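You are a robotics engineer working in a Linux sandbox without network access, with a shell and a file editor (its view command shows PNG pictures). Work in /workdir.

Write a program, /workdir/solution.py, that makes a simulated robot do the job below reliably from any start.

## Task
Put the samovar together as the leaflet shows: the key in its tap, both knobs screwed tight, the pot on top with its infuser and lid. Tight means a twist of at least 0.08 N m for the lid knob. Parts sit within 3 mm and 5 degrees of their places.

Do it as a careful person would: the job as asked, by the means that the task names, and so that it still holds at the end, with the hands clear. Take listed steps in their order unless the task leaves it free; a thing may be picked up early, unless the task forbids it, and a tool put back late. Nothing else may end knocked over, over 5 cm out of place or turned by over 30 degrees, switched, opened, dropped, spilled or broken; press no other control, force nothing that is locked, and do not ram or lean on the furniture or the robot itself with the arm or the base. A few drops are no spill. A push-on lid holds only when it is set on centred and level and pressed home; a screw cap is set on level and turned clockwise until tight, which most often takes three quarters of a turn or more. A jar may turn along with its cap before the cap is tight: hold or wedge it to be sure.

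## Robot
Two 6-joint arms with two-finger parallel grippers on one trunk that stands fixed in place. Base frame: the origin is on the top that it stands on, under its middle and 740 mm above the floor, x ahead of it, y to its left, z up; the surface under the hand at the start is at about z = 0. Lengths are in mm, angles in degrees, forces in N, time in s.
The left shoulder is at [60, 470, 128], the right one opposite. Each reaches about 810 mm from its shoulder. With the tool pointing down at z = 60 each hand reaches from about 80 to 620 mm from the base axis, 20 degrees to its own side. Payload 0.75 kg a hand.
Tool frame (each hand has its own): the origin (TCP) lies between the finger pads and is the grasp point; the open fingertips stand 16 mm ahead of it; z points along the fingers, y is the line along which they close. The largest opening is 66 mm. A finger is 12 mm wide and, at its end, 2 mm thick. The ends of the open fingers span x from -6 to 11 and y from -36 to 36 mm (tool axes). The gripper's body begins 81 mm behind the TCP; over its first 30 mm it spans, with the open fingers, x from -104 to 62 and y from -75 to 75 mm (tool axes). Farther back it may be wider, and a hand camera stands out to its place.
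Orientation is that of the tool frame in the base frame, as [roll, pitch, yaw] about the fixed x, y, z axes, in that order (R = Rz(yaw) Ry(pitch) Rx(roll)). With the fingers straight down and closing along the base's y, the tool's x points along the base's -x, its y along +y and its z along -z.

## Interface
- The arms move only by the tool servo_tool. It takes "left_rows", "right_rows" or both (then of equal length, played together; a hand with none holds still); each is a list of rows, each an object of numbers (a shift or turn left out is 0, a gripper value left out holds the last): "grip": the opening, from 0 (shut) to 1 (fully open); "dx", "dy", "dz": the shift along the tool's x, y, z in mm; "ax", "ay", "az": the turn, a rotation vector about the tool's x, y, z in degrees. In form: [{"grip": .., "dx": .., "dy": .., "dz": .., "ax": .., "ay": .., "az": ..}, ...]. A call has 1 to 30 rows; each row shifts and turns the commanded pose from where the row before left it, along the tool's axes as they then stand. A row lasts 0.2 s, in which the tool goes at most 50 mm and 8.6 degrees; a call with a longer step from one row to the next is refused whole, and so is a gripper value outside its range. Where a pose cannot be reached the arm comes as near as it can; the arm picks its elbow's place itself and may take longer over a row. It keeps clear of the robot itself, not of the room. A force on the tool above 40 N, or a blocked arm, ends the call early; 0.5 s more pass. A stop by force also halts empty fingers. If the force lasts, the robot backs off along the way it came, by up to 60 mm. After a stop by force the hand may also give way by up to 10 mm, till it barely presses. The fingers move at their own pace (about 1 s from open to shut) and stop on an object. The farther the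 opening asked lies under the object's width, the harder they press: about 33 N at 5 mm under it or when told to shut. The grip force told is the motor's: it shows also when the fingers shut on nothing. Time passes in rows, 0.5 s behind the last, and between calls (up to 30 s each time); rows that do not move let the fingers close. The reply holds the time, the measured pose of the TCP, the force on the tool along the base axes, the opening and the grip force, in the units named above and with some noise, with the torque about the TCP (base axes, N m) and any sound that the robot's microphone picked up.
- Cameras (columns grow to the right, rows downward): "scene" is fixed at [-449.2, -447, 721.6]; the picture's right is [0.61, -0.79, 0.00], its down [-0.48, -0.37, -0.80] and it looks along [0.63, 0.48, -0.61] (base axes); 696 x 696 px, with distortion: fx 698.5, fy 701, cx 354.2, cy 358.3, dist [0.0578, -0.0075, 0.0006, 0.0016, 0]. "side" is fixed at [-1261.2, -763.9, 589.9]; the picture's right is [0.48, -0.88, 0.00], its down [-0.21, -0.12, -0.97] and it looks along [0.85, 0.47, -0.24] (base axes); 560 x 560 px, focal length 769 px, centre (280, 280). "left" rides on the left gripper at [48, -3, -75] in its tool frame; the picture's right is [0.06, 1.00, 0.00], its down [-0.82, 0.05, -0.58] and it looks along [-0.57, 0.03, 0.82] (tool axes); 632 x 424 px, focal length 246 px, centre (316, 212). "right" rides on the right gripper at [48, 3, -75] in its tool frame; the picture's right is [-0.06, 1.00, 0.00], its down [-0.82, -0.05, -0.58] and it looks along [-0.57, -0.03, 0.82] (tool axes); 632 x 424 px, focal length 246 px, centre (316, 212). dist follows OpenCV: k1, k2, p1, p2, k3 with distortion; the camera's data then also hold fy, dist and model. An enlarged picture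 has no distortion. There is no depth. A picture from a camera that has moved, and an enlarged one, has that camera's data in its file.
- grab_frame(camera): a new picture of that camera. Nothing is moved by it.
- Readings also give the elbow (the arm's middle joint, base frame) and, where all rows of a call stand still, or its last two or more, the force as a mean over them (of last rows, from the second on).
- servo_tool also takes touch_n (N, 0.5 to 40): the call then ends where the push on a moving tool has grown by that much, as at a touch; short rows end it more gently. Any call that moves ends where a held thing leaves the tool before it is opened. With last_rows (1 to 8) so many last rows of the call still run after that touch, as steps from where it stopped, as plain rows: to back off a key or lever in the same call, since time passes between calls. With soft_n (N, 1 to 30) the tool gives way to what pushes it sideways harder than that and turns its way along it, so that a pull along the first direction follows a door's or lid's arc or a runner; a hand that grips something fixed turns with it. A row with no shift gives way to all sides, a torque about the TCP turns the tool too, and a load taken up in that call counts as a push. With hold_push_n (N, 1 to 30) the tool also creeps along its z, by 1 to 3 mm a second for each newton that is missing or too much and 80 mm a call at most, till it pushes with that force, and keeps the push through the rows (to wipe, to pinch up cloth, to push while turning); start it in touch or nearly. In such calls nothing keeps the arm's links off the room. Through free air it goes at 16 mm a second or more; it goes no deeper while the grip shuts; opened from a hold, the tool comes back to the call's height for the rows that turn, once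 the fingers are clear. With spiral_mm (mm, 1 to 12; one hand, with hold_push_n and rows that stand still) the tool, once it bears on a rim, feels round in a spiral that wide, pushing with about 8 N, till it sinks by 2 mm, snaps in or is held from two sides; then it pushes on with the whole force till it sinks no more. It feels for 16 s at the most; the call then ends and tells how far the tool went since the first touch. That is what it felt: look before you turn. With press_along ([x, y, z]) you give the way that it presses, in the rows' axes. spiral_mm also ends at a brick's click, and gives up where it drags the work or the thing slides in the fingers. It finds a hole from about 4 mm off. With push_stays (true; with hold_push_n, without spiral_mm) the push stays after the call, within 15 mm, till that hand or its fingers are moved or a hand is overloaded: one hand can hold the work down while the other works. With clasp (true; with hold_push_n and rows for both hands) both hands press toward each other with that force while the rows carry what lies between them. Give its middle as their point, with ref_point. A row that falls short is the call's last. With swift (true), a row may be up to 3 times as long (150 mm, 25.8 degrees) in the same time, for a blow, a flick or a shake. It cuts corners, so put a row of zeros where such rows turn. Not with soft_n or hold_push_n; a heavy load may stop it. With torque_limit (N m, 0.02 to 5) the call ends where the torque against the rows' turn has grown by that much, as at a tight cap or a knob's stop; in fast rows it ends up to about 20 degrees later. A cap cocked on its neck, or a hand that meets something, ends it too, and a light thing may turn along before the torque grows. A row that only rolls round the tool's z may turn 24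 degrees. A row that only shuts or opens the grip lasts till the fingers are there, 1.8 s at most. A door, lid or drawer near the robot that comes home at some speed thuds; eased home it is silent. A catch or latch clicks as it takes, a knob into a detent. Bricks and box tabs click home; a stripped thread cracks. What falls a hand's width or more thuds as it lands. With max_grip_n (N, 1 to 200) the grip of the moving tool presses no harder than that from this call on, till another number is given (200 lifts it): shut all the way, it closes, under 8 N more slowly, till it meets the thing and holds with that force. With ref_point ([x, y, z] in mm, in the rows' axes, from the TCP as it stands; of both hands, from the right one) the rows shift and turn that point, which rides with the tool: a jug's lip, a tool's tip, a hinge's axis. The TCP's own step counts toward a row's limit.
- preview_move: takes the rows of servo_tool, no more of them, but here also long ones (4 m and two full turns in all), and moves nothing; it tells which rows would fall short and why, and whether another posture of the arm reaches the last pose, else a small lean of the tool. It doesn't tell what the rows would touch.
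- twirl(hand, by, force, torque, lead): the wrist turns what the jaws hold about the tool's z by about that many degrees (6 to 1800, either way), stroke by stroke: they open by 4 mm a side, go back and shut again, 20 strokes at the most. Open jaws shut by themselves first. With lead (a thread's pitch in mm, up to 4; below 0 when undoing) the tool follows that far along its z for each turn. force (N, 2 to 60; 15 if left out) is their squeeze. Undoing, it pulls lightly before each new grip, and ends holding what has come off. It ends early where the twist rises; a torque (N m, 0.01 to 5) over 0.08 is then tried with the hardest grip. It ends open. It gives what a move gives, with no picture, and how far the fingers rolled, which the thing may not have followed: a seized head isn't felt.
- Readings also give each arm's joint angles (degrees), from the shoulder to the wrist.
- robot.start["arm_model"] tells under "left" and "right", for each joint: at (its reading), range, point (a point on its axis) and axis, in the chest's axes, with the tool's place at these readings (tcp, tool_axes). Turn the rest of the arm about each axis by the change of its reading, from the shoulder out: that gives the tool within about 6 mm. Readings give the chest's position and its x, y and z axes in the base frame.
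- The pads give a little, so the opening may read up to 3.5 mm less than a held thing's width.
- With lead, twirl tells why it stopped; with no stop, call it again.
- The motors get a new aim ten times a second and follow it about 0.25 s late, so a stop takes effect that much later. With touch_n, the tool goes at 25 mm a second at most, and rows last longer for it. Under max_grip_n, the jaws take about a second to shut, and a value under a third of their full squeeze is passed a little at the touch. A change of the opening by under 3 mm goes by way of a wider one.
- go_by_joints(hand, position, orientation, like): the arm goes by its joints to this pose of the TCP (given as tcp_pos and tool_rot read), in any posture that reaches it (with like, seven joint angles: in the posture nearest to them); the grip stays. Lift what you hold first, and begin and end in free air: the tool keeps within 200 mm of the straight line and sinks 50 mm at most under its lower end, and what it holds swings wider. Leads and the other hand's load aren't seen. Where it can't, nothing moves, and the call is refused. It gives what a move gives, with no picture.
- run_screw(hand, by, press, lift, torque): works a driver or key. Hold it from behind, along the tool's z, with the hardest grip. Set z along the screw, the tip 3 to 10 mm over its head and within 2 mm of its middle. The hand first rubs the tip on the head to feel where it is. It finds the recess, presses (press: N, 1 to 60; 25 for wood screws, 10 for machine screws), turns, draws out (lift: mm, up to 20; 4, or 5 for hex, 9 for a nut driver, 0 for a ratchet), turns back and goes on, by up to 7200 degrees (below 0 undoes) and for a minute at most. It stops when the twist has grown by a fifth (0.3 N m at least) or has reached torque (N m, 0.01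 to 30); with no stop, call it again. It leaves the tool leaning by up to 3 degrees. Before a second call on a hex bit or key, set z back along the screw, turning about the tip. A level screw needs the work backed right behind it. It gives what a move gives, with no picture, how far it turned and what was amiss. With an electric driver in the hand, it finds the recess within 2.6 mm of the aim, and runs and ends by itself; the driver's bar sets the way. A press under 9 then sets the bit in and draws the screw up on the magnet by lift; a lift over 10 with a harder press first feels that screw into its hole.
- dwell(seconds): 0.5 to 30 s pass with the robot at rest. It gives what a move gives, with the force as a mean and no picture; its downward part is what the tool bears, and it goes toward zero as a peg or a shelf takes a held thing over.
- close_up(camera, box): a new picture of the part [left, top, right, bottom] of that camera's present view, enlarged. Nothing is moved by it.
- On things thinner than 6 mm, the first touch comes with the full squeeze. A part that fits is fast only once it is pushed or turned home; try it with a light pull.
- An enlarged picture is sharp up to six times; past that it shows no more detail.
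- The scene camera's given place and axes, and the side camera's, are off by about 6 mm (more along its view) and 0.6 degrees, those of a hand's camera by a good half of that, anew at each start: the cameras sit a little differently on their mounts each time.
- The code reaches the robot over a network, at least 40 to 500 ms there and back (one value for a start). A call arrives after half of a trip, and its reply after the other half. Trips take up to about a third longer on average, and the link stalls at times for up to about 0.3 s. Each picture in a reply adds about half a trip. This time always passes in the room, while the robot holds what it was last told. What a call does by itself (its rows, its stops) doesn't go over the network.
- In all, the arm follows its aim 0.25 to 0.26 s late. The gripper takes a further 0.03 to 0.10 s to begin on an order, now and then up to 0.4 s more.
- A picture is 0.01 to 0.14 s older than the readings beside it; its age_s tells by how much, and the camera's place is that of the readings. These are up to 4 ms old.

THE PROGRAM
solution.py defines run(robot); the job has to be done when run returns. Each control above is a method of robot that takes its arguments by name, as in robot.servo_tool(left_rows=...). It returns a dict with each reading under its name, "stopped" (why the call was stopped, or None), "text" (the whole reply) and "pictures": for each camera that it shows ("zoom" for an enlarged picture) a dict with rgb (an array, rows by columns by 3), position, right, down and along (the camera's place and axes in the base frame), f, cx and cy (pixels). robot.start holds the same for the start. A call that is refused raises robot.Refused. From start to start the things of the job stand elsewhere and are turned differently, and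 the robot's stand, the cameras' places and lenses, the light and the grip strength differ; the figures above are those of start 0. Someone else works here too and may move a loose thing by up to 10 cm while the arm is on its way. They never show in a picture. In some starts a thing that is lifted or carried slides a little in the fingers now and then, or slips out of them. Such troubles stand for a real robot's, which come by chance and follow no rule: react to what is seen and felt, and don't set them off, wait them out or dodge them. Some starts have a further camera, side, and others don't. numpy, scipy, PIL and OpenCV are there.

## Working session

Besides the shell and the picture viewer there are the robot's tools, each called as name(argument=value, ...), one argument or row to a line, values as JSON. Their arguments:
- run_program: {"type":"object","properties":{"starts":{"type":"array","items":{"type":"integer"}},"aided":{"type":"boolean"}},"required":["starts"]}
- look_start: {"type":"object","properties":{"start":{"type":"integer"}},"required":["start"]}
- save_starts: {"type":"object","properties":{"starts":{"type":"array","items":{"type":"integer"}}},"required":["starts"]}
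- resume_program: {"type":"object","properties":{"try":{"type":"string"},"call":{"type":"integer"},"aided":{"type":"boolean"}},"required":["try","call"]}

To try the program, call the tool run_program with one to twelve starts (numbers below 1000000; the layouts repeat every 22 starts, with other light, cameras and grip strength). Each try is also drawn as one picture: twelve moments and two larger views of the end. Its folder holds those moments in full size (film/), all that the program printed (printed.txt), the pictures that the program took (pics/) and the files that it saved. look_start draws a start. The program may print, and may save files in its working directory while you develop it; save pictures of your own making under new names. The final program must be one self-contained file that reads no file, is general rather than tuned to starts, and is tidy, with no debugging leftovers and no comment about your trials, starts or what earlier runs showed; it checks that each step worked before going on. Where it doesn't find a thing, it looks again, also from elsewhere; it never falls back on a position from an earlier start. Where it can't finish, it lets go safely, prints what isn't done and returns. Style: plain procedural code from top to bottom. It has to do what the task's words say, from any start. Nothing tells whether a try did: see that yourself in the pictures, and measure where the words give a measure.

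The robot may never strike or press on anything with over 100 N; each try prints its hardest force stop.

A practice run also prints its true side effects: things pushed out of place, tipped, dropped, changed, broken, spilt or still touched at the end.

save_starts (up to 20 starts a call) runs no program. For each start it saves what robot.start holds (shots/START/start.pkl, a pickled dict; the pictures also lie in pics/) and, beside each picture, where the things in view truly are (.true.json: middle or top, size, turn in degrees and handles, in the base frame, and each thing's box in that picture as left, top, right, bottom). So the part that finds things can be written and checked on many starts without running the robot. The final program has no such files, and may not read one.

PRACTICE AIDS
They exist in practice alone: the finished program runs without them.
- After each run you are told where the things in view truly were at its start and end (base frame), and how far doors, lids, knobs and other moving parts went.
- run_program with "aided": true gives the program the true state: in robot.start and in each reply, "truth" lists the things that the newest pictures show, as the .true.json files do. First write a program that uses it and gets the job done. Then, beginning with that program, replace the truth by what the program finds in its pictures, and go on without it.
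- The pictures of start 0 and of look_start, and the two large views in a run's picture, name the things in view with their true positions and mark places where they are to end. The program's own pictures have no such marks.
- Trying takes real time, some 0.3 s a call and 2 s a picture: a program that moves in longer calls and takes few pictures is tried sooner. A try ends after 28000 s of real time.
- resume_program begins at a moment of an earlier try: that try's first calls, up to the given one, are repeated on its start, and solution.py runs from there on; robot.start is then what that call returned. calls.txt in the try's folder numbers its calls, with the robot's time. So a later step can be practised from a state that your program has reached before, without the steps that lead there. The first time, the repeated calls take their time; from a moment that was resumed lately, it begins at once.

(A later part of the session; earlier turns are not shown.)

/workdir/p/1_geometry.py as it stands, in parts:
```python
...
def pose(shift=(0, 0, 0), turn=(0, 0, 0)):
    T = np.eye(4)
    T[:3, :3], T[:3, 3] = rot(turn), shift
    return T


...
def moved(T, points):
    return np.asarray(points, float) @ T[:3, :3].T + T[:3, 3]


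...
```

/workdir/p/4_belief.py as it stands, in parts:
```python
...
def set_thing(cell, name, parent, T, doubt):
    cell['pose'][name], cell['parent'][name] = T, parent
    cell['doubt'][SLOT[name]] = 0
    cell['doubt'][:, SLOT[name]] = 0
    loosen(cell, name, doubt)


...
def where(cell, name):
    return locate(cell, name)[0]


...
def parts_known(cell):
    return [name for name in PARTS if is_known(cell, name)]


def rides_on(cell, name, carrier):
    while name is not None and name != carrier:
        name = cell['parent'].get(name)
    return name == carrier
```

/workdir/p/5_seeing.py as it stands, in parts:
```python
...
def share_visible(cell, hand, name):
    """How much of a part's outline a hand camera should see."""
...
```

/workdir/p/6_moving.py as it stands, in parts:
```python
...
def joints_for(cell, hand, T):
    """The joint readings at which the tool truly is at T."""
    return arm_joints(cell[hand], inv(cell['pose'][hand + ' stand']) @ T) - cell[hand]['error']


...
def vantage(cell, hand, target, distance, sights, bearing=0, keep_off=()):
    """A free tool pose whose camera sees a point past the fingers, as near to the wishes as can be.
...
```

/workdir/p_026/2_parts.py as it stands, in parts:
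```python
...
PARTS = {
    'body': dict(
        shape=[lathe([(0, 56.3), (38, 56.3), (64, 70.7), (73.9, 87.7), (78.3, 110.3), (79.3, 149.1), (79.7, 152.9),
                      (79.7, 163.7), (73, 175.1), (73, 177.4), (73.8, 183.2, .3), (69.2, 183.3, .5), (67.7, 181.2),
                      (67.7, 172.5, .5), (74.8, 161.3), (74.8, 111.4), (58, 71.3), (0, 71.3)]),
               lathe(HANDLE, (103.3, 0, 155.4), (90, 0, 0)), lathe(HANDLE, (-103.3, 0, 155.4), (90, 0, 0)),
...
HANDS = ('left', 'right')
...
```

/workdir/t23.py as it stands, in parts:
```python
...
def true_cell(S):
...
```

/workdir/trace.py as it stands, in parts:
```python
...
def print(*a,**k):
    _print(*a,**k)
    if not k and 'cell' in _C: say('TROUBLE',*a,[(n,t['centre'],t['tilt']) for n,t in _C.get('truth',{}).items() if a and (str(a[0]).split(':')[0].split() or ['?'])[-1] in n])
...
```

```bash
cd /workdir && cat t23.py; cat > t30.py <<'EOF'
from t23 import *
for S in (0,12,17):
    cell=true_cell(S)
    for n in ('key','lid','left knob','right knob','crown','pot','infuser','pot lid'):
        set_thing(cell,n,PARTS[n]['support'],pose(PARTS[n]['seat']),np.eye(6))
        if n not in('right knob','pot lid'): continue
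        for h in HANDS:
            for z,dist,sights in ((176,215,(25,15,35)),(190,250,(35,45,25)),(170,270,(45,35,55)),(170,270,(60,50,70))):
                g=vantage(cell,h,moved(where(cell,'body'),(0,-10,z)),dist,sights)
                if g is None: print(S,n,h,z,None); continue
                j=cell[h]['joints']; cell[h]['joints']=joints_for(cell,h,g)
                C=where(cell,h+' camera')
                print(S,n,h,z,dist,sights[0],C[:3,3].round(),' '.join(f"{m}:{share_visible(cell,h,m):.2f}" for m in parts_known(cell) if rides_on(cell,m,'body')))
                cell[h]['joints']=j
EOF
python t30.py
```

```text
import os,sys,pickle,glob,json,time
os.environ['OPENBLAS_NUM_THREADS']='1'
exec(''.join(open(f).read() for f in sorted(glob.glob('/workdir/p/[0-9]_*.py'))))
TN={'pot':'flowered samovar pot','pot lid':'china pot lid','crown':'samovar crown','infuser':'tea infuser','left knob':'lid knob','right knob':'lid knob','lid':'samovar lid','key':'tap key','body':'brass samovar'}
def true_cell(S):
    st=pickle.load(open(f'/workdir/shots/{S}/start.pkl','rb')); tr={}
    for f in glob.glob(f'/workdir/shots/{S}/pics/*.true.json'):
        for t in json.load(open(f))['things']: tr[(t['name'],tuple(t['centre']))]=t
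    W={n:sorted([pose(t['centre'][:2]+[t['foot_top_z'][0]+.2*(n!='body')],(0,0,t['yaw']))@pose((0,35 if n=='body' else 0,0)) for t in tr.values() if t['name']==TN[n]],key=lambda T:T[1,3])[-1 if n=='left knob' else 0] for n in TN}
    class R: start=st
    cell=new_cell(R)
    for n in W: set_thing(cell,n,None,W[n],np.eye(6))
    set_thing(cell,'tap','body',pose(PARTS['tap']['seat']),np.eye(6))
    for h in HANDS: cell[h]['joints']=joints_for(cell,h,pointing((210, 300 * SIDE[h], 260), -48 * SIDE[h], 0))
    return cell
if __name__=='__main__':
  for S in range(22):
    try: cell=true_cell(S)
    except Exception as e: print(S,e); continue
    H=where(cell,'key'); cyl=obstacles(cell,'left',['key']); out=[]
    for tilt in (-65,-60,-55,-50,50,55,60,65,70,75,80):
        g=grips_round('key',PARTS['key']['grip'],tilt)[0][0]
        m=[grip_merit(cell,'left','key',H@pose(turn=(0,0,a)),g,45,cyl) for a in range(0,360,10)]
        out.append(f"{tilt}:{max(max(m),-99):.0f}")
    print(S,H[:2,3].round(),' '.join(out))
0 right knob left 176 215 25 [201. 100. 371.] body:0.23 tap:0.36 key:0.64 lid:0.82 left knob:0.94 right knob:0.87
0 right knob left 190 250 35 [182. 149. 395.] body:0.32 tap:0.38 key:0.61 lid:0.87 left knob:0.86 right knob:0.87
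0 right knob left 170 270 45 [165. 193. 361.] body:0.38 tap:0.45 key:0.69 lid:0.89 left knob:0.86 right knob:0.70
0 right knob left 170 270 60 [150. 234. 305.] body:0.30 tap:0.16 key:0.59 lid:0.84 left knob:0.85 right knob:0.49
0 right knob right 176 215 25 [202. -71. 371.] body:0.23 tap:0.38 key:0.69 lid:0.82 left knob:0.87 right knob:0.94
0 right knob right 190 250 35 [ 185. -120.  395.] body:0.33 tap:0.39 key:0.63 lid:0.87 left knob:0.87 right knob:0.86
0 right knob right 170 270 45 [ 169. -165.  361.] body:0.38 tap:0.47 key:0.69 lid:0.89 left knob:0.70 right knob:0.86
0 right knob right 170 270 60 [ 154. -205.  305.] body:0.30 tap:0.19 key:0.62 lid:0.84 left knob:0.48 right knob:0.85
0 pot lid left 176 215 25 [192. 124. 425.] body:0.41 tap:0.50 key:0.80 lid:0.42 left knob:0.80 right knob:0.00 crown:0.22 pot:0.66 infuser:0.13 pot lid:1.00
0 pot lid left 190 250 35 [182. 149. 395.] body:0.31 tap:0.38 key:0.61 lid:0.46 left knob:0.86 right knob:0.00 crown:0.30 pot:0.64 infuser:0.15 pot lid:0.96
0 pot lid left 170 270 45 [165. 193. 361.] body:0.36 tap:0.45 key:0.69 lid:0.54 left knob:0.86 right knob:0.00 crown:0.37 pot:0.61 infuser:0.16 pot lid:0.85
0 pot lid left 170 270 60 [150. 234. 305.] body:0.30 tap:0.16 key:0.59 lid:0.56 left knob:0.85 right knob:0.00 crown:0.60 pot:0.72 infuser:0.27 pot lid:0.72
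0 pot lid right 176 215 25 [ 180. -134.  401.] body:0.40 tap:0.61 key:0.75 lid:0.48 left knob:0.00 right knob:0.85 crown:0.27 pot:0.59 infuser:0.15 pot lid:0.95
0 pot lid right 190 250 35 [ 152. -103.  395.] body:0.27 tap:0.05 key:0.15 lid:0.45 left knob:0.00 right knob:0.85 crown:0.31 pot:0.61 infuser:0.14 pot lid:0.96
0 pot lid right 170 270 45 [ 169. -165.  361.] body:0.37 tap:0.47 key:0.69 lid:0.54 left knob:0.00 right knob:0.86 crown:0.39 pot:0.58 infuser:0.16 pot lid:0.85
0 pot lid right 170 270 60 [ 154. -205.  305.] body:0.30 tap:0.19 key:0.62 lid:0.57 left knob:0.00 right knob:0.85 crown:0.61 pot:0.70 infuser:0.27 pot lid:0.72
12 right knob left 176 215 25 [195. 118. 371.] body:0.25 tap:0.45 key:0.76 lid:0.82 left knob:0.94 right knob:0.87
12 right knob left 190 250 35 [176. 167. 395.] body:0.33 tap:0.43 key:0.74 lid:0.87 left knob:0.86 right knob:0.85
12 right knob left 170 270 45 [159. 212. 361.] body:0.38 tap:0.49 key:0.69 lid:0.90 left knob:0.86 right knob:0.69
12 right knob left 170 270 60 [144. 252. 305.] body:0.32 tap:0.26 key:0.67 lid:0.84 left knob:0.86 right knob:0.45
12 right knob right 176 215 25 [199. -53. 371.] body:0.23 tap:0.37 key:0.64 lid:0.83 left knob:0.87 right knob:0.94
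12 right knob right 190 250 35 [ 183. -103.  395.] body:0.33 tap:0.37 key:0.60 lid:0.87 left knob:0.87 right knob:0.86
12 right knob right 170 270 45 [ 168. -148.  361.] body:0.38 tap:0.44 key:0.69 lid:0.89 left knob:0.71 right knob:0.86
12 right knob right 170 270 60 [ 154. -188.  305.] body:0.30 tap:0.16 key:0.58 lid:0.84 left knob:0.51 right knob:0.85
12 pot lid left 176 215 25 [186. 142. 425.] body:0.41 tap:0.49 key:0.77 lid:0.41 left knob:0.76 right knob:0.00 crown:0.21 pot:0.63 infuser:0.13 pot lid:1.00
12 pot lid left 190 250 35 [176. 167. 395.] body:0.32 tap:0.43 key:0.74 lid:0.46 left knob:0.86 right knob:0.00 crown:0.29 pot:0.64 infuser:0.15 pot lid:0.97
12 pot lid left 170 270 45 [159. 212. 361.] body:0.37 tap:0.49 key:0.69 lid:0.55 left knob:0.86 right knob:0.00 crown:0.36 pot:0.61 infuser:0.16 pot lid:0.85
12 pot lid left 170 270 60 [144. 252. 305.] body:0.32 tap:0.26 key:0.67 lid:0.57 left knob:0.86 right knob:0.00 crown:0.61 pot:0.72 infuser:0.27 pot lid:0.72
12 pot lid right 176 215 25 [ 178. -116.  401.] body:0.40 tap:0.57 key:0.74 lid:0.47 left knob:0.00 right knob:0.85 crown:0.28 pot:0.59 infuser:0.15 pot lid:0.95
12 pot lid right 190 250 35 [149. -86. 395.] body:0.27 tap:0.04 key:0.12 lid:0.45 left knob:0.00 right knob:0.86 crown:0.32 pot:0.63 infuser:0.14 pot lid:0.95
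12 pot lid right 170 270 45 [ 168. -148.  361.] body:0.37 tap:0.44 key:0.69 lid:0.54 left knob:0.00 right knob:0.86 crown:0.38 pot:0.56 infuser:0.16 pot lid:0.85
12 pot lid right 170 270 60 [ 154. -188.  305.] body:0.30 tap:0.16 key:0.58 lid:0.56 left knob:0.00 right knob:0.85 crown:0.61 pot:0.70 infuser:0.27 pot lid:0.72
17 right knob left 176 215 25 [223.  85. 371.] body:0.23 tap:0.34 key:0.56 lid:0.83 left knob:0.92 right knob:0.87
17 right knob left 190 250 35 [202. 133. 395.] body:0.31 tap:0.27 key:0.47 lid:0.87 left knob:0.86 right knob:0.87
17 right knob left 170 270 45 [184. 177. 361.] body:0.36 tap:0.31 key:0.59 lid:0.88 left knob:0.86 right knob:0.71
17 right knob left 170 270 60 [167. 217. 305.] body:0.29 tap:0.10 key:0.44 lid:0.84 left knob:0.85 right knob:0.61
17 right knob right 176 215 25 [223. -83. 371.] body:0.23 tap:0.37 key:0.65 lid:0.82 left knob:0.87 right knob:0.94
17 right knob right 190 250 35 [ 202. -131.  395.] body:0.32 tap:0.38 key:0.61 lid:0.87 left knob:0.87 right knob:0.86
17 right knob right 170 270 45 [ 184. -175.  361.] body:0.38 tap:0.45 key:0.69 lid:0.89 left knob:0.70 right knob:0.86
17 right knob right 170 270 60 [ 167. -214.  305.] body:0.30 tap:0.17 key:0.60 lid:0.84 left knob:0.49 right knob:0.85
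17 pot lid left 176 215 25 [213. 108. 425.] body:0.43 tap:0.51 key:0.82 lid:0.42 left knob:0.85 right knob:0.00 crown:0.22 pot:0.66 infuser:0.13 pot lid:1.00
17 pot lid left 190 250 35 [202. 133. 395.] body:0.29 tap:0.27 key:0.47 lid:0.46 left knob:0.86 right knob:0.00 crown:0.32 pot:0.64 infuser:0.15 pot lid:0.96
17 pot lid left 170 270 45 [184. 177. 361.] body:0.35 tap:0.31 key:0.59 lid:0.53 left knob:0.86 right knob:0.00 crown:0.41 pot:0.60 infuser:0.16 pot lid:0.84
17 pot lid left 170 270 60 [167. 217. 305.] body:0.29 tap:0.10 key:0.44 lid:0.56 left knob:0.85 right knob:0.00 crown:0.59 pot:0.71 infuser:0.27 pot lid:0.72
17 pot lid right 176 215 25 [ 213. -106.  425.] body:0.41 tap:0.50 key:0.80 lid:0.42 left knob:0.00 right knob:0.88 crown:0.21 pot:0.63 infuser:0.13 pot lid:1.00
17 pot lid right 190 250 35 [ 170. -112.  395.] body:0.27 tap:0.04 key:0.12 lid:0.45 left knob:0.00 right knob:0.85 crown:0.31 pot:0.62 infuser:0.14 pot lid:0.95
17 pot lid right 170 270 45 [ 184. -175.  361.] body:0.37 tap:0.45 key:0.69 lid:0.54 left knob:0.00 right knob:0.86 crown:0.38 pot:0.56 infuser:0.16 pot lid:0.85
17 pot lid right 170 270 60 [ 167. -214.  305.] body:0.30 tap:0.17 key:0.60 lid:0.56 left knob:0.00 right knob:0.85 crown:0.61 pot:0.70 infuser:0.27 pot lid:0.72
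```

```bash
cd /workdir && wc -l p/*.py && cat p/1_geometry.py p/2_parts.py
```

```text
   81 p/1_geometry.py
  139 p/2_parts.py
  195 p/3_outline.py
  151 p/4_belief.py
  357 p/5_seeing.py
  249 p/6_moving.py
  650 p/7_job.py
 1822 total
"""Puts the samovar together in the leaflet's order.

The hand cameras find each part by fitting its outline to the picture. One Kalman filter takes in
every fit and keeps the parts' poses, the cameras' mounts and the errors of the arms' readings.
Each part is gripped, measured in the hand, lowered onto its seat and checked by a further look.
Lengths are in mm, angles in degrees; a pose is a 4 x 4 matrix, a twist is (shift, turn).
"""
import re
from functools import cache
from itertools import takewhile

import cv2
import numpy as np
from scipy.ndimage import gaussian_filter1d
from scipy.sparse.csgraph import dijkstra
from scipy.spatial import ConvexHull
from scipy.spatial.transform import Rotation


# ---------------------------------------------------------------- poses

def rot(turn):
    """Rotation matrix of a rotation vector."""
    return cv2.Rodrigues(np.radians(np.asarray(turn, float)))[0]


def pose(shift=(0, 0, 0), turn=(0, 0, 0)):
    T = np.eye(4)
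    T[:3, :3], T[:3, 3] = rot(turn), shift
    return T


def inv(T):
    back = np.eye(4)
    back[:3, :3], back[:3, 3] = T[:3, :3].T, -T[:3, :3].T @ T[:3, 3]
    return back


def twisted(T, twist):
    return T @ pose(twist[:3], twist[3:])


def between(A, B):
    """The twist, in A's axes, that takes A to B."""
    D = inv(A) @ B
    return np.r_[D[:3, 3], Rotation.from_matrix(D[:3, :3]).as_rotvec(degrees=True)]


def adjoint(T):
    """Turns a small twist of the frame T into the same motion told in T's parent frame."""
    A = np.zeros((6, 6))
    A[:3, :3] = A[3:, 3:] = T[:3, :3]
    A[:3, 3:] = np.radians(np.cross(T[:3, 3], T[:3, :3].T).T)
    return A


def moved(T, points):
    return np.asarray(points, float) @ T[:3, :3].T + T[:3, 3]


def unit(v):
    return v / np.maximum(np.linalg.norm(v, axis=-1, keepdims=True), 1e-9)


def heading(T):
    return np.degrees(np.arctan2(T[1, 0] - T[0, 1], T[0, 0] + T[1, 1]))


def lean(T):
    return round(float(np.degrees(np.arccos(np.clip(T[2, 2], -1, 1)))), 3)


def spread(*sigmas):
    return np.diag(np.square(np.array(sigmas, float)))


def pointing(point, azimuth, tilt):
    """Tool pose with the fingers down, leaning toward the azimuth, the camera on the lower side."""
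    return pose(point, (0, 0, azimuth)) @ pose(turn=(0, 180 - tilt, 0))


# ---------------------------------------------------------------- shapes of the parts

def lathe(profile, at=(0, 0, 0), turn=(0, 0, 0), weight=1.0):
    """Solid of revolution from (radius, height) corners; a third number weights a visible crease."""
    rows = np.array([(*corner, 0)[:3] for corner in profile], float)
    return dict(profile=rows[:, :2], crease=rows[:, 2], frame=pose(at, turn), weight=weight)


def block(corners, weight=1.0):
    """Convex solid; with weight 0 it only hides what lies behind it."""
    hull = ConvexHull(corners)
    ridges = [(face[k - 1], face[k - 2], f, g) for f, face in enumerate(hull.simplices)
              for k, g in enumerate(hull.neighbors[f]) if g > f]
    return dict(corners=hull.points, planes=hull.equations, ridges=ridges, frame=pose(), weight=weight)


def tube(path):
    """Bent tube through (x, z, radius) points."""
    return [lathe([(r0, 0), (r1, np.hypot(x1 - x0, z1 - z0))], (x0, 0, z0),
                  (0, np.degrees(np.arctan2(x1 - x0, z1 - z0)), 0))
            for (x0, z0, r0), (x1, z1, r1) in zip(path, path[1:])]


def finger_edges(gap):
    """The sharp edges by which a hand camera sees its own fingers."""
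    lines = np.array([[(-1.4, -0.1, 16.0), (8.2, -0.1, 16.1)], [(-1.4, -0.1, 16.0), (-19.9, 5.0, -35)],
                      [(8.2, 2.4, 16.1), (15.55, 17.75, -20)]]) + (0, gap / 2, 0)
    return [dict(lines=np.r_[lines, lines * (1, -1, 1)], frame=pose(), weight=1.0)]


def hand_solids(gap):
    tip = [(x, y, 17) for x in (-2, 9) for y in (-0.6, 3)] + [(x, y, -75) for x in (-34, 27) for y in (8, 42)]
    heel = [(x, y, z) for x, z in ((15, -40), (27, -50), (33, -75), (0, -75)) for y in (6, 45)]
    body = [(x, y, z) for x in (-104, 35) for y in (-75, 75) for z in (-81, -200)]
    return [block(body, 0)] + [block((np.array(corners) + (0, gap / 2, 0)) * (1, side, 1), 0)
                               for corners in (tip, heel) for side in (1, -1)]


HANDLE = [(0, -21.7), (5.5, -21.7), (7.7, -19.3), (7.7, 19.3), (5.5, 21.7), (0, 21.7)]
STUD = [(0, 10), (2.2, 10), (2.2, 18.7), (1.4, 19.5, .5), (0, 19.5)]
BLADE = [(6.1, 32.75), (15.8, 38.5), (15.8, 50.6), (1.5, 58.5)]
HOLDER = lathe([(0, -4), (11.9, -4), (11.9, 20.8, .5), (10.9, 21.8, .5), (0, 21.8)])
KNOB = dict(
    shape=[lathe([(0, 0), (7.8, 0), (7.8, 10.7, .3), (11, 14.9, .3), (11, 24.7, .5), (8, 27.8, .5), (0, 27.8)])],
    bulk=[(0, 0, 11, 0, 28)], paint=[('dark', 6, 21)], size=11, symmetry=0,
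    grip=(0, 0, 21), pad=(2, 0, 11), tilts=range(-45, 31, 5), support='lid', entry=9.3,
    lies=(84, 141, 180), rights=10, pinches=[((0, 0, 21), 22, range(35, 146, 5))])

# shape: solids for the cameras. bulk: upright cylinders (x, y, radius, foot, top) to keep clear of.
# paint: rings (colour, radius, height) inside the outline. size: radius of the main outline.
# symmetry: turn after which it looks the same, 0 if round. grip: the point held, pad: the same point
# in the tool's frame. seat: its place on the support. entry: height over the seat where they first meet.
# play: how far it may be set off its support's axis, toward the samovar's.
# lies: tilts about its x at which it rests after a fall. rights: tilt from which it drops back upright.
# pinches: (point, width, tilts) of the grips for a fallen part.
PARTS = {
    'body': dict(
        shape=[lathe([(0, 56.3), (38, 56.3), (64, 70.7), (73.9, 87.7), (78.3, 110.3), (79.3, 149.1), (79.7, 152.9),
                      (79.7, 163.7), (73, 175.1), (73, 177.4), (73.8, 183.2, .3), (69.2, 183.3, .5), (67.7, 181.2),
                      (67.7, 172.5, .5), (74.8, 161.3), (74.8, 111.4), (58, 71.3), (0, 71.3)]),
               lathe(HANDLE, (103.3, 0, 155.4), (90, 0, 0)), lathe(HANDLE, (-103.3, 0, 155.4), (90, 0, 0)),
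               lathe([(0, 0), (10.9, 0), (10.9, 27), (0, 27)], (0, -115.5, 75.3), weight=2),
               lathe([(0, 74), (5.7, 74), (5.7, 100), (0, 100)], (0, 0, 90.3), (90, 0, 0), weight=2)],
        bulk=[(0, 0, 80, 0, 166), (0, 0, 75, 0, 183), (0, -95, 8, 81, 97), (0, -115.5, 11, 70, 102),
              (0, -140, 12, 55, 93)] + [(x, y, 14, 146, 164) for x in (-98, 98) for y in (-18, 0, 18)],
        paint=[('brass', 55, 150)], size=75, symmetry=360),
    'holder': dict(shape=[HOLDER], bulk=[(0, 0, 12, -4, 22)], size=14),
    'tap': dict(
        shape=[lathe([(0, -30), (8, -30), (10.9, -27), (10.9, -1.2, .5), (10, 0, .5), (8, 0, .5), (6.5, -1.6, .5),
                      (5.8, -22), (0, -22)]),
               lathe([(0, -41), (5.7, -41), (5.7, -15), (0, -15)], (0, 0, -12), (90, 0, 0))],
        bulk=[], size=11, symmetry=360, support='body', seat=(0, -115.5, 102.3)),
    'key': dict(
        shape=[lathe([(0, 0), (5, 0), (6, 22), (9.9, 22, .5), (9.9, 25, .5), (8.3, 26.6, .5), (0, 26.6)]),
               block([(side * x, y, z) for x, z in BLADE for side in (1, -1) for y in (-4, 4)])],
        bulk=[(0, 0, 6, 0, 22), (0, 0, 16, 22, 59)], paint=[('dark', 2, 46), ('dark', 2, 52)], size=12, symmetry=180,
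        grip=(0, 0, 46), pad=(3, 0, 9), tilts=range(-20, 31, 5),
        support='tap', seat=(0, 0, -22), entry=22,
        lies=(99,), rights=-1, pinches=[((0, 0, 46), 31.6, range(50, 111, 5))]),
    'lid': dict(
        shape=[lathe([(22.1, 0), (65.5, 0), (67.5, 2.4), (67.5, 7.5), (73.5, 7.5, .3), (73.5, 9, .5),
                      (72.4, 10.2, .5), (38, 10.2, .5), (29, 22.2, .5), (25, 22.2, .5), (25, 42.2, .5),
                      (24, 43.2, .5), (22, 43.2, .5), (22, 10, .3), (22.1, 0)]),
               lathe(STUD, (55.7, 0, 0), weight=2), lathe(STUD, (-55.7, 0, 0), weight=2),
               lathe([(0, 10), (6.9, 10, .5), (6.9, 16.3, .5), (3.8, 19.7, .5), (0, 19.7)], (0, -55.7, 0), weight=2)],
        bulk=[(0, 0, 73.5, 0, 10), (0, 0, 33, 10, 20), (0, 0, 25, 20, 43), (0, -55.7, 7, 10, 20)],
        paint=[('brass', 48, 10), ('brass', 66, 10)], size=73, symmetry=360,
        grip=(0, 0, 35), pad=(3, 0, 8), tilts=range(0, 36, 5),
        support='body', seat=(0, 0, 176.3), entry=7.5,
        lies=(9,), rights=20, pinches=[((0, 0, 35), 50, range(0, 41, 5))]),
    'left knob': dict(KNOB, seat=(-55.7, 0, 10.2)),
    'right knob': dict(KNOB, seat=(55.7, 0, 10.2)),
    'crown': dict(
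        shape=[lathe([(25.7, 0), (28.5, 0, .5), (28.5, 18.8), (39.1, 18.8), (40.9, 22.1, .5), (40.9, 38.7, .5),
                      (39.8, 39.7, .5), (38.8, 39.7, .5), (37.8, 38.7, .5), (37.8, 22.6), (25.7, 22.6, .5),
                      (25.7, 0, .5)])],
        bulk=[(0, 0, 28.5, 0, 19), (0, 0, 41, 19, 40)], paint=[('brass', 33, 27)], size=41, symmetry=0,
        grip=(0, 39.3, 33), pad=(3, 0, 9), tilts=range(0, 41, 5),
        support='lid', seat=(0, 0, 21.4), entry=22,
        lies=(18, 61, 90, 180), rights=88,
        pinches=[((0, 39.3, 33), 3.1, range(15, 51, 5)), ((0, 0, 9), 57, range(100, 146, 5))]),
    'pot': dict(
        shape=[lathe([(0, 0), (28.5, 0), (29.7, 2.7), (44, 34.7), (44.9, 47.3), (42.2, 58.1), (27.3, 71, .5),
                      (27.3, 79.9, .3), (24.1, 79.9, .5), (24.1, 67.5), (40, 50), (25, 4), (0, 4)])]
        + tube([(40.6, 30.1, 9.5), (60.1, 41.75, 6.5), (63.25, 59.5, 5.5), (70.6, 70.75, 4.5)])
        + tube([(-40.6, 58, 4.3), (-60.75, 62, 4.3), (-68.75, 56, 4.3), (-68.9, 40, 4.3), (-59.5, 35.25, 4.5),
                (-42.5, 30.6, 4.4)]),
        bulk=[(0, 0, 30, 0, 15), (0, 0, 45, 15, 62), (0, 0, 27.3, 62, 80), (55, 0, 10, 25, 62), (68, 0, 8, 45, 76),
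              (-52, 0, 8, 28, 66), (-66, 0, 8, 32, 66)],
        paint=[('white', 35, 64)], size=45, symmetry=360,
        grip=(0, 0, 77), pad=(3, 0, 12), tilts=range(10, 51, 5),
        support='crown', seat=(0, 0, 22.6), entry=17, play=1.0,
        lies=(66, -66, 95, -95), rights=15, pinches=[((0, 0, 77), 54.6, range(20, 71, 5))]),
    'infuser': dict(
        shape=[lathe([(0, 0), (21, 0), (23, 2.5), (23, 43.3), (27.2, 43.3), (27.2, 44.5, .5), (21.9, 44.5, .5),
                      (20.7, 43.2, .5), (20.7, 3, .3), (0, 3)])],
        bulk=[(0, 0, 23, 0, 43), (0, 0, 27.2, 43, 44.5)], paint=[('grey', 24.5, 44.5)], size=27, symmetry=0,
        grip=(0, 0, 44), pad=(3, 0, 5), tilts=range(10, 51, 5),
        support='pot', seat=(0, 0, 37.6), entry=43.3,
        lies=(15, 83, 180), rights=20,
        pinches=[((0, 0, 44), 54.4, range(35, 91, 5)), ((0, 0, 8), 46, range(125, 146, 5))]),
    'pot lid': dict(
        shape=[lathe([(0, 0), (19, 0), (19, 6.5), (27.5, 6.5, .5), (27.5, 8.7, .5), (18, 12), (4.2, 15.5, .3),
                      (4.2, 18.5), (5, 18.5), (7.3, 21.5), (7.3, 30, .5), (4.6, 32.4, .5), (0, 32.4)])],
        bulk=[(0, 0, 19, 0, 6), (0, 0, 27.5, 6, 12), (0, 0, 7.3, 12, 33)],
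        paint=[('white', 20, 11), ('blue', 3, 27)], size=27, symmetry=0,
        grip=(0, 0, 26), pad=(3, 0, 9), tilts=range(10, 51, 5),
        support='infuser', seat=(0, 0, 37.8), entry=6.5, play=0.6,
        lies=(20, 134), rights=65,
        pinches=[((0, 0, 26), 14.6, range(0, 51, 5)), ((0, 0, 7.6), 55, range(80, 136, 5))]),
}
TRAY_FLOOR, HOLDER_FLOOR = 4.2, 8.2
FALLEN = 25  # a part that leans more than this has to be stood up
THREAD = 3.0  # a knob stands this much over its seat before it is screwed down
HANDS = ('left', 'right')
SIDE = dict(left=1, right=-1)
OTHER = dict(left='right', right='left')
```

```bash
cd /workdir && cat p/3_outline.py p/4_belief.py
```

```text
# ---------------------------------------------------------------- outlines in a picture
# An edge point is a row: place (3), direction along the edge (3), outward normal (3), weight.

def line_points(a, b, normal, step):
    count = int(round(np.linalg.norm(b - a) / step))
    share = (np.arange(count) + 0.5) / max(count, 1)
    return np.c_[a + share[:, None] * (b - a), np.tile(np.r_[unit(b - a), normal, 1], (count, 1))]


def lathe_edges(solid, eye, step):
    profile = solid['profile']
    run = np.diff(profile, axis=0)
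    normals = unit(np.c_[run[:, 1], -run[:, 0]])
    away, bearing = np.hypot(*eye[:2]), np.arctan2(eye[1], eye[0])
    rows = []
    for i, (r, z) in enumerate(profile):
        if r < 0.1 or (i == len(run) and np.allclose(profile[0], profile[-1])):
            continue
        count = int(np.clip(2 * np.pi * r / step, 12, 240))
        angle = (np.arange(count) + 0.5) * 2 * np.pi / count
        sides = normals[i - 1], normals[i % len(run)]
        before, after = [n[0] * (away * np.cos(angle) - r) + n[1] * (eye[2] - z) > 0 for n in sides]
        weight = np.where(before != after, 1.0, solid['crease'][i] * (before & after))
        n, c, s, one = unit(sum(sides)), np.cos(angle + bearing), np.sin(angle + bearing), np.ones(count)
        rows.append(np.c_[r * c, r * s, z * one, -s, c, 0 * one, n[0] * c, n[0] * s, n[1] * one, weight][weight > 0])
    for a, b, n in zip(profile, profile[1:], normals):
        grazing = (a @ n - n[1] * eye[2]) / (n[0] * away + 1e-12)
        if abs(grazing) < 1:
            for angle in (bearing + np.arccos(grazing), bearing - np.arccos(grazing)):
                plane = np.array([(np.cos(angle), np.sin(angle), 0), (0, 0, 1)])
                rows.append(line_points(a @ plane, b @ plane, n @ plane, step))
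    return rows


def solid_edges(solid, eye, step):
    if 'profile' in solid:
        return lathe_edges(solid, eye, step)
    if 'lines' in solid:
        return [line_points(a, b, np.zeros(3), step) for a, b in solid['lines']]
    normals = solid['planes'][:, :3]
    front = normals @ eye + solid['planes'][:, 3] > 0
    return [line_points(solid['corners'][a], solid['corners'][b], unit(normals[f] + normals[g]), step)
            for a, b, f, g in solid['ridges'] if front[f] != front[g]]


def hides(solid, points, eye):
    """Which points the solid hides from the eye; both are given in the solid's frame."""
    rays = eye - points
    if 'lines' in solid:
        return np.zeros(len(points), bool)
    if 'planes' in solid:
        slope = rays @ solid['planes'][:, :3].T + 1e-12
        t = -(points @ solid['planes'][:, :3].T + solid['planes'][:, 3]) / slope
        return np.where(slope < 0, t, 0).max(1, initial=0) < np.where(slope > 0, t, 1).min(1, initial=1)
    corner, run = solid['profile'][:-1], np.diff(solid['profile'], axis=0)
    nr, nz = unit(np.c_[run[:, 1], -run[:, 0]]).T
    level = corner[:, 0] * nr + corner[:, 1] * nz
    u, v = level - nz * points[:, 2:], -nz * rays[:, 2:]
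    a = nr ** 2 * (rays[:, :2] ** 2).sum(1)[:, None] - v * v + 1e-12
    b = nr ** 2 * (points[:, :2] * rays[:, :2]).sum(1)[:, None] - u * v
    c = nr ** 2 * (points[:, :2] ** 2).sum(1)[:, None] - u * u
    root = np.sqrt(np.maximum(b * b - a * c, 0))
    hit = np.zeros(len(points), bool)
    for t in ((root - b) / a, (-root - b) / a):
        r = np.hypot(points[:, :1] + t * rays[:, :1], points[:, 1:2] + t * rays[:, 1:2])
        z = points[:, 2:] + t * rays[:, 2:]
        share = ((r - corner[:, 0]) * run[:, 0] + (z - corner[:, 1]) * run[:, 1]) / (run ** 2).sum(1)
        hit |= ((t > 0) & (t < 1) & (share >= 0) & (share <= 1) & (abs(r * nr + z * nz - level) < 0.01)).any(1)
    return hit


def pixel(picture, points):
    return points[..., :2] / np.maximum(points[..., 2:], 1e-3) * picture['f'] + (picture['cx'], picture['cy'])


def in_view(picture, points, screens):
    """Which points (camera frame) lie in the picture and behind none of the (shape, pose) screens."""
    at = pixel(picture, points)
    seen = (points[:, 2] > 10) & (at > 3).all(1) & (at < np.array(picture['rgb'].shape[1::-1]) - 3).all(1)
    for shape, T in screens:
        for solid in shape:
            back = inv(T @ solid['frame'])
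            seen[seen] = ~hides(solid, moved(back, points[seen]), back[:3, 3])
    return seen


def outline(picture, shape, T, screens=(), spacing=5):
    """Visible edge points of a shape at the pose T in the camera frame: places, directions, weights."""
    rows = [np.zeros((0, 10))]
    for solid in shape:
        frame = solid['frame']
        eye = inv(T @ frame)[:3, 3]
        middle = (0, 0, solid['profile'][:, 1].mean() if 'profile' in solid else 0)
        for edge in solid_edges(solid, eye, spacing * np.linalg.norm(eye - middle) / picture['f']):
            rows.append(np.c_[moved(frame, edge[:, :3]), edge[:, 3:6] @ frame[:3, :3].T,
                              edge[:, 6:9] @ frame[:3, :3].T, edge[:, 9] * solid['weight']])
    edges = np.vstack(rows)
    edges = edges[in_view(picture, moved(T, edges[:, :3] + 0.2 * edges[:, 6:9]), [(shape, T), *screens])]
    return edges[:, :3], edges[:, 3:6], edges[:, 9]


def project_edges(picture, T, points, directions):
    """Pixels and normals of edge points, and how far a twist of the shape shifts them along the normals."""
    seen = moved(T, points)
    at = pixel(picture, seen)
    along = unit(pixel(picture, seen + 0.05 * directions @ T[:3, :3].T) - at)
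    normal = np.c_[-along[:, 1], along[:, 0]]
    slope = np.c_[normal, -(normal * seen[:, :2]).sum(1) / seen[:, 2]] * picture['f'] / seen[:, 2:] @ T[:3, :3]
    return at, normal, np.c_[slope, np.radians(np.cross(points, slope))]


def reduced(picture, factor):
    """The picture made smaller, with the logarithm of its colours."""
    rgb = cv2.resize(picture['rgb'], None, fx=1 / factor, fy=1 / factor, interpolation=cv2.INTER_AREA)
    return dict(rgb=rgb, log=np.log(rgb.astype(np.float32) + 25), f=picture['f'] / factor,
                cx=picture['cx'] / factor, cy=picture['cy'] / factor)


def edges_across(picture, at, normal, reach):
    """Offsets and strengths (0 to 1) of the picture's edges on short lines across the outline."""
    steps = np.arange(-reach - 4, reach + 5)[:, None]
    colours = 0
    for aside in range(-2, 3):
        line = (at[:, None] - 0.5 + aside * normal[:, None, ::-1] * (1, -1) + steps * normal[:, None]).astype('f4')
        colours += cv2.remap(picture['log'], line, None, cv2.INTER_LINEAR, borderMode=cv2.BORDER_REPLICATE) / 5
    slope = np.linalg.norm(gaussian_filter1d(colours, 0.9, axis=1, order=1), axis=2)[:, 4:-4]
    before, here, after = slope[:, :-2], slope[:, 1:-1], slope[:, 2:]
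    peak = (here > before) & (here >= after)
    height = peak * np.maximum(here - 0.6 * gaussian_filter1d(slope, 3, axis=1)[:, 1:-1] - 0.002, 0)
    offset = np.arange(1 - reach, reach) + peak * 0.5 * (before - after) / np.minimum(before - 2 * here + after, -1e-9)
    return offset, height / (height + 0.015)


def best_twist(strength, slopes, gain, doubt, blur, prior, so_far):
    """Evolves random twists toward the one that lays the outline on the strongest edges."""
    rng = np.random.default_rng(0)
    twists = rng.multivariate_normal(np.zeros(6), doubt, 1200, check_valid='ignore')
    some = rng.permutation(len(gain))[:400]
    strength, slopes, gain = strength[some], slopes[some], gain[some] * len(gain) / len(some)
    middle = strength.shape[1] // 2
    while blur > 0.7:
        soft = strength.copy()
        for k in range(1, min(int(2.5 * blur) + 1, middle)):
            fade = np.exp(-0.5 * (k / blur) ** 2)
            soft[:, k:] = np.maximum(soft[:, k:], fade * strength[:, :-k])
            soft[:, :-k] = np.maximum(soft[:, :-k], fade * strength[:, k:])
        soft[:, [0, -1]] = 0
        for _ in range(2):
            column = np.clip(np.rint(twists @ slopes.T).astype(int) + middle, 0, 2 * middle)
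            total = twists + so_far
            merit = soft[np.arange(len(some)), column] @ gain - 0.5 * (total @ prior * total).sum(1)
            best = twists[np.argsort(-merit)[:120]]
            a, b, c = best[rng.integers(120, size=(3, 1080))]
            twists = np.r_[best, a + (b - c) * rng.uniform(0.1, 0.6, (1080, 1))]
        blur *= 0.7
    return twists[0]


def fit(picture, shape, T, doubt, screens, search=None):
    """Fits a shape expected at T (camera frame) with the covariance doubt, from coarse to fine.

    Returns the twist from T to the fit, its covariance and the share of the outline found.
    """
    prior = np.linalg.inv(doubt)
    search = doubt if search is None else np.linalg.inv(prior + np.linalg.inv(search))
    twist, sharp_rounds = np.zeros(6), 0
    for _ in range(6):
        now = twisted(T, twist)
        points, directions, weight = outline(picture, shape, now, screens)
        if len(points) < 15:
            return np.zeros(6), doubt, 0.0
        slopes = project_edges(picture, now, points, directions)[2]
        stray = np.sqrt((slopes @ search * slopes).sum(1).mean())
        factor = int(np.clip(stray / 7, 1, 4))
        small, stray = reduced(picture, factor), stray / factor
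        at, normal, slopes = project_edges(small, now, points, directions)
        offset, strength = edges_across(small, at, normal, int(np.clip(3 * stray + 4, 6, 60)))
        gain = weight * min(1, 150 / weight.sum())
        step = np.zeros(6)
        if stray > 1.2:
            step = best_twist(strength, slopes, gain, search, max(stray / 3, 1), prior, twist)
        for blur in (1.5, 1.2, 1, 0.8, 0.8, 0.8, 0.8):
            miss = offset - (slopes @ step)[:, None]
            match = strength * np.exp(-0.5 * (miss / blur) ** 2)
            trust = 4 * gain / (match.sum(1) + 0.1)
            known = (slopes.T * trust * match.sum(1)) @ slopes + prior
            step += np.linalg.solve(known, slopes.T @ (trust * (match * miss).sum(1)) - prior @ (twist + step))
        twist = between(T, twisted(now, step))
        sharp_rounds += factor == 1
        if sharp_rounds > 1 and stray < 3:
            break
        search = np.linalg.inv(known) + search * min(0.15, (2.5 / stray) ** 2) * (stray > 4)
    return twist, np.linalg.inv(known), weight @ match.max(1) / weight.sum()


# ---------------------------------------------------------------- the arms' geometry

LINKS = (0, 305.9, 300, 0, 199.75, 0)
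AXES = np.eye(3)[[2, 1, 1, 2, 1, 2]]
LOWEST = np.array([-165, -86, 14, -150, 14, -168])
HIGHEST = np.array([165, 76, 160, 150, 121, 168])


def arm_frames(arm, joints):
    """The frames of the six joints by the readings; the last is the tool's."""
    frames, T = [], pose(arm['shoulder'])
    for angle, axis, length in zip(joints, AXES, LINKS):
        frames.append(T @ pose(turn=angle * axis))
        T = frames[-1] @ pose((0, 0, length))
    return frames


def arm_slopes(frames):
    """Twist of the tool for one degree of each joint."""
    back = inv(frames[-1])
    return np.array([adjoint(back @ frame)[:, 3:] @ axis for frame, axis in zip(frames, AXES)]).T


def arm_joints(arm, T):
    """Joint angles, with elbow and wrist up, that bring the tool to T or stretch toward it."""
    upper, fore = LINKS[1:3]
    x, y, z = T[:3, 3] - LINKS[4] * T[:3, 2] - arm['shoulder']
    elbow = np.arccos(min(1, (x * x + y * y + z * z - upper ** 2 - fore ** 2) / (2 * upper * fore)))
    shoulder = np.arctan2(np.hypot(x, y), z) - np.arctan2(fore * np.sin(elbow), upper + fore * np.cos(elbow))
    waist, shoulder, elbow = np.degrees([np.arctan2(y, x), shoulder, elbow])
    R = (rot((0, 0, waist)) @ rot((0, shoulder + elbow, 0))).T @ T[:3, :3]
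    wrist = np.arctan2(R[1, 2], R[0, 2]), np.arccos(np.clip(R[2, 2], -1, 1)), np.arctan2(R[2, 1], -R[2, 0])
    return np.r_[waist, shoulder, elbow, np.degrees(wrist)]


def read_tool(reply, hand):
    turn = Rotation.from_euler('xyz', reply[hand + '_tool_rot'], degrees=True).as_rotvec(degrees=True)
    return pose(reply[hand + '_tcp_pos'], turn)


def read_camera(picture):
    axes = Rotation.from_matrix(np.array([picture['right'], picture['down'], picture['along']]).T)
    return pose(picture['position'], axes.as_rotvec(degrees=True))


# ---------------------------------------------------------------- what is known, and how well
# Each thing has a pose in its parent's frame and six entries in one common covariance.
# A hand's six entries are the errors of its joint readings.

THINGS = list(PARTS) + [hand + role for hand in HANDS for role in ('', ' stand', ' camera')]
PLAY = spread(0.25, 0.12, 0.2, 0.6, 0.6, 1.2)  # what a push on the hand may change in the joints, unread
SLOT = {name: slice(6 * i, 6 * i + 6) for i, name in enumerate(THINGS)}


def new_cell(robot):
    cell = dict(robot=robot, reply=robot.start, pose={}, parent={}, doubt=np.zeros((6 * len(THINGS),) * 2),
                lost={}, emptied=[], failed=[], task=None, width=0, share=1, mishaps=0)
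    for hand in HANDS:
        tool = read_tool(robot.start, hand)
        shoulder = np.add(robot.start['arm_model'][hand]['point'][1], robot.start['chest position'])
        arm = cell[hand] = dict(shoulder=shoulder, command=tool, error=np.zeros(6), way=np.zeros(6),
                                gap=robot.start[hand + '_finger_gap'], measured=False,
                                mount=inv(tool) @ read_camera(robot.start['pictures'][hand]))
        arm['joints'] = arm_joints(arm, tool)
        loosen(cell, hand, spread(1.5, 1.2, 1.5, 2.5, 2.2, 2.2))
        base = adjoint(pose(shoulder))
        set_thing(cell, hand + ' stand', None, pose(), base @ spread(3, 3, 3, 0.7, 0.7, 0.3) @ base.T)
        set_thing(cell, hand + ' camera', hand, arm['mount'], spread(2.6, 2.6, 5, 0.35, 0.35, 0.35))
    return cell


def set_thing(cell, name, parent, T, doubt):
    cell['pose'][name], cell['parent'][name] = T, parent
    cell['doubt'][SLOT[name]] = 0
    cell['doubt'][:, SLOT[name]] = 0
    loosen(cell, name, doubt)


def loosen(cell, name, doubt):
    cell['doubt'][SLOT[name], SLOT[name]] += doubt


def locate(cell, name):
    """Pose of a thing over the table, and its twist for a change of each entry of the filter."""
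    if name is None:
        return pose(), np.zeros((6, len(cell['doubt'])))
    if name in HANDS:
        frames = arm_frames(cell[name], cell[name]['joints'] + cell[name]['error'])
        parent, T, own = name + ' stand', frames[-1], arm_slopes(frames)
    else:
        parent, T, own = cell['parent'][name], cell['pose'][name], np.eye(6)
    above, slopes = locate(cell, parent)
    slopes = adjoint(inv(T)) @ slopes
    slopes[:, SLOT[name]] += own
    return above @ T, slopes


def where(cell, name):
    return locate(cell, name)[0]


def relative(cell, origin, name):
    """Like locate, but in the frame of another thing."""
    (A, a_slopes), (B, b_slopes) = locate(cell, origin), locate(cell, name)
    return inv(A) @ B, b_slopes - adjoint(inv(B) @ A) @ a_slopes


def hand_over(cell, name, parent, doubt):
    """Makes a thing ride with another parent from where it is now."""
    T, slopes = relative(cell, parent, name)
    change = np.eye(len(cell['doubt']))
    change[SLOT[name]] = slopes
    cell['doubt'] = change @ cell['doubt'] @ change.T
    cell['pose'][name], cell['parent'][name] = T, parent
    loosen(cell, name, doubt)


def learn(cell, slopes, expected, twist, left):
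    """Kalman update: a pose with the covariance expected was found off by twist, with the covariance left."""
    gain = cell['doubt'] @ slopes.T @ np.linalg.inv(expected)
    doubt = cell['doubt'] - gain @ (expected - left) @ gain.T
    cell['doubt'] = (doubt + doubt.T) / 2
    change = gain @ twist
    for name in cell['pose']:
        cell['pose'][name] = twisted(cell['pose'][name], change[SLOT[name]])
    for hand in HANDS:
        cell[hand]['error'] += change[SLOT[hand]]


def note_joints(cell, hand, T):
    """Takes in a reading of the tool; play and sag make the errors drift as the joints move."""
    joints = arm_joints(cell[hand], T)
    travel = np.abs(joints - cell[hand]['joints'])
    loosen(cell, hand, np.diag((np.minimum(travel, 1) * 0.0008 + travel * 0.0003) * (1, 1, 1, 2, 2, 5)))
    cell[hand]['joints'] = joints


def is_known(cell, name):
    return name is None or name in HANDS or (name in cell['pose'] and is_known(cell, cell['parent'][name]))


def parts_known(cell):
    return [name for name in PARTS if is_known(cell, name)]


def rides_on(cell, name, carrier):
    while name is not None and name != carrier:
        name = cell['parent'].get(name)
    return name == carrier
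```

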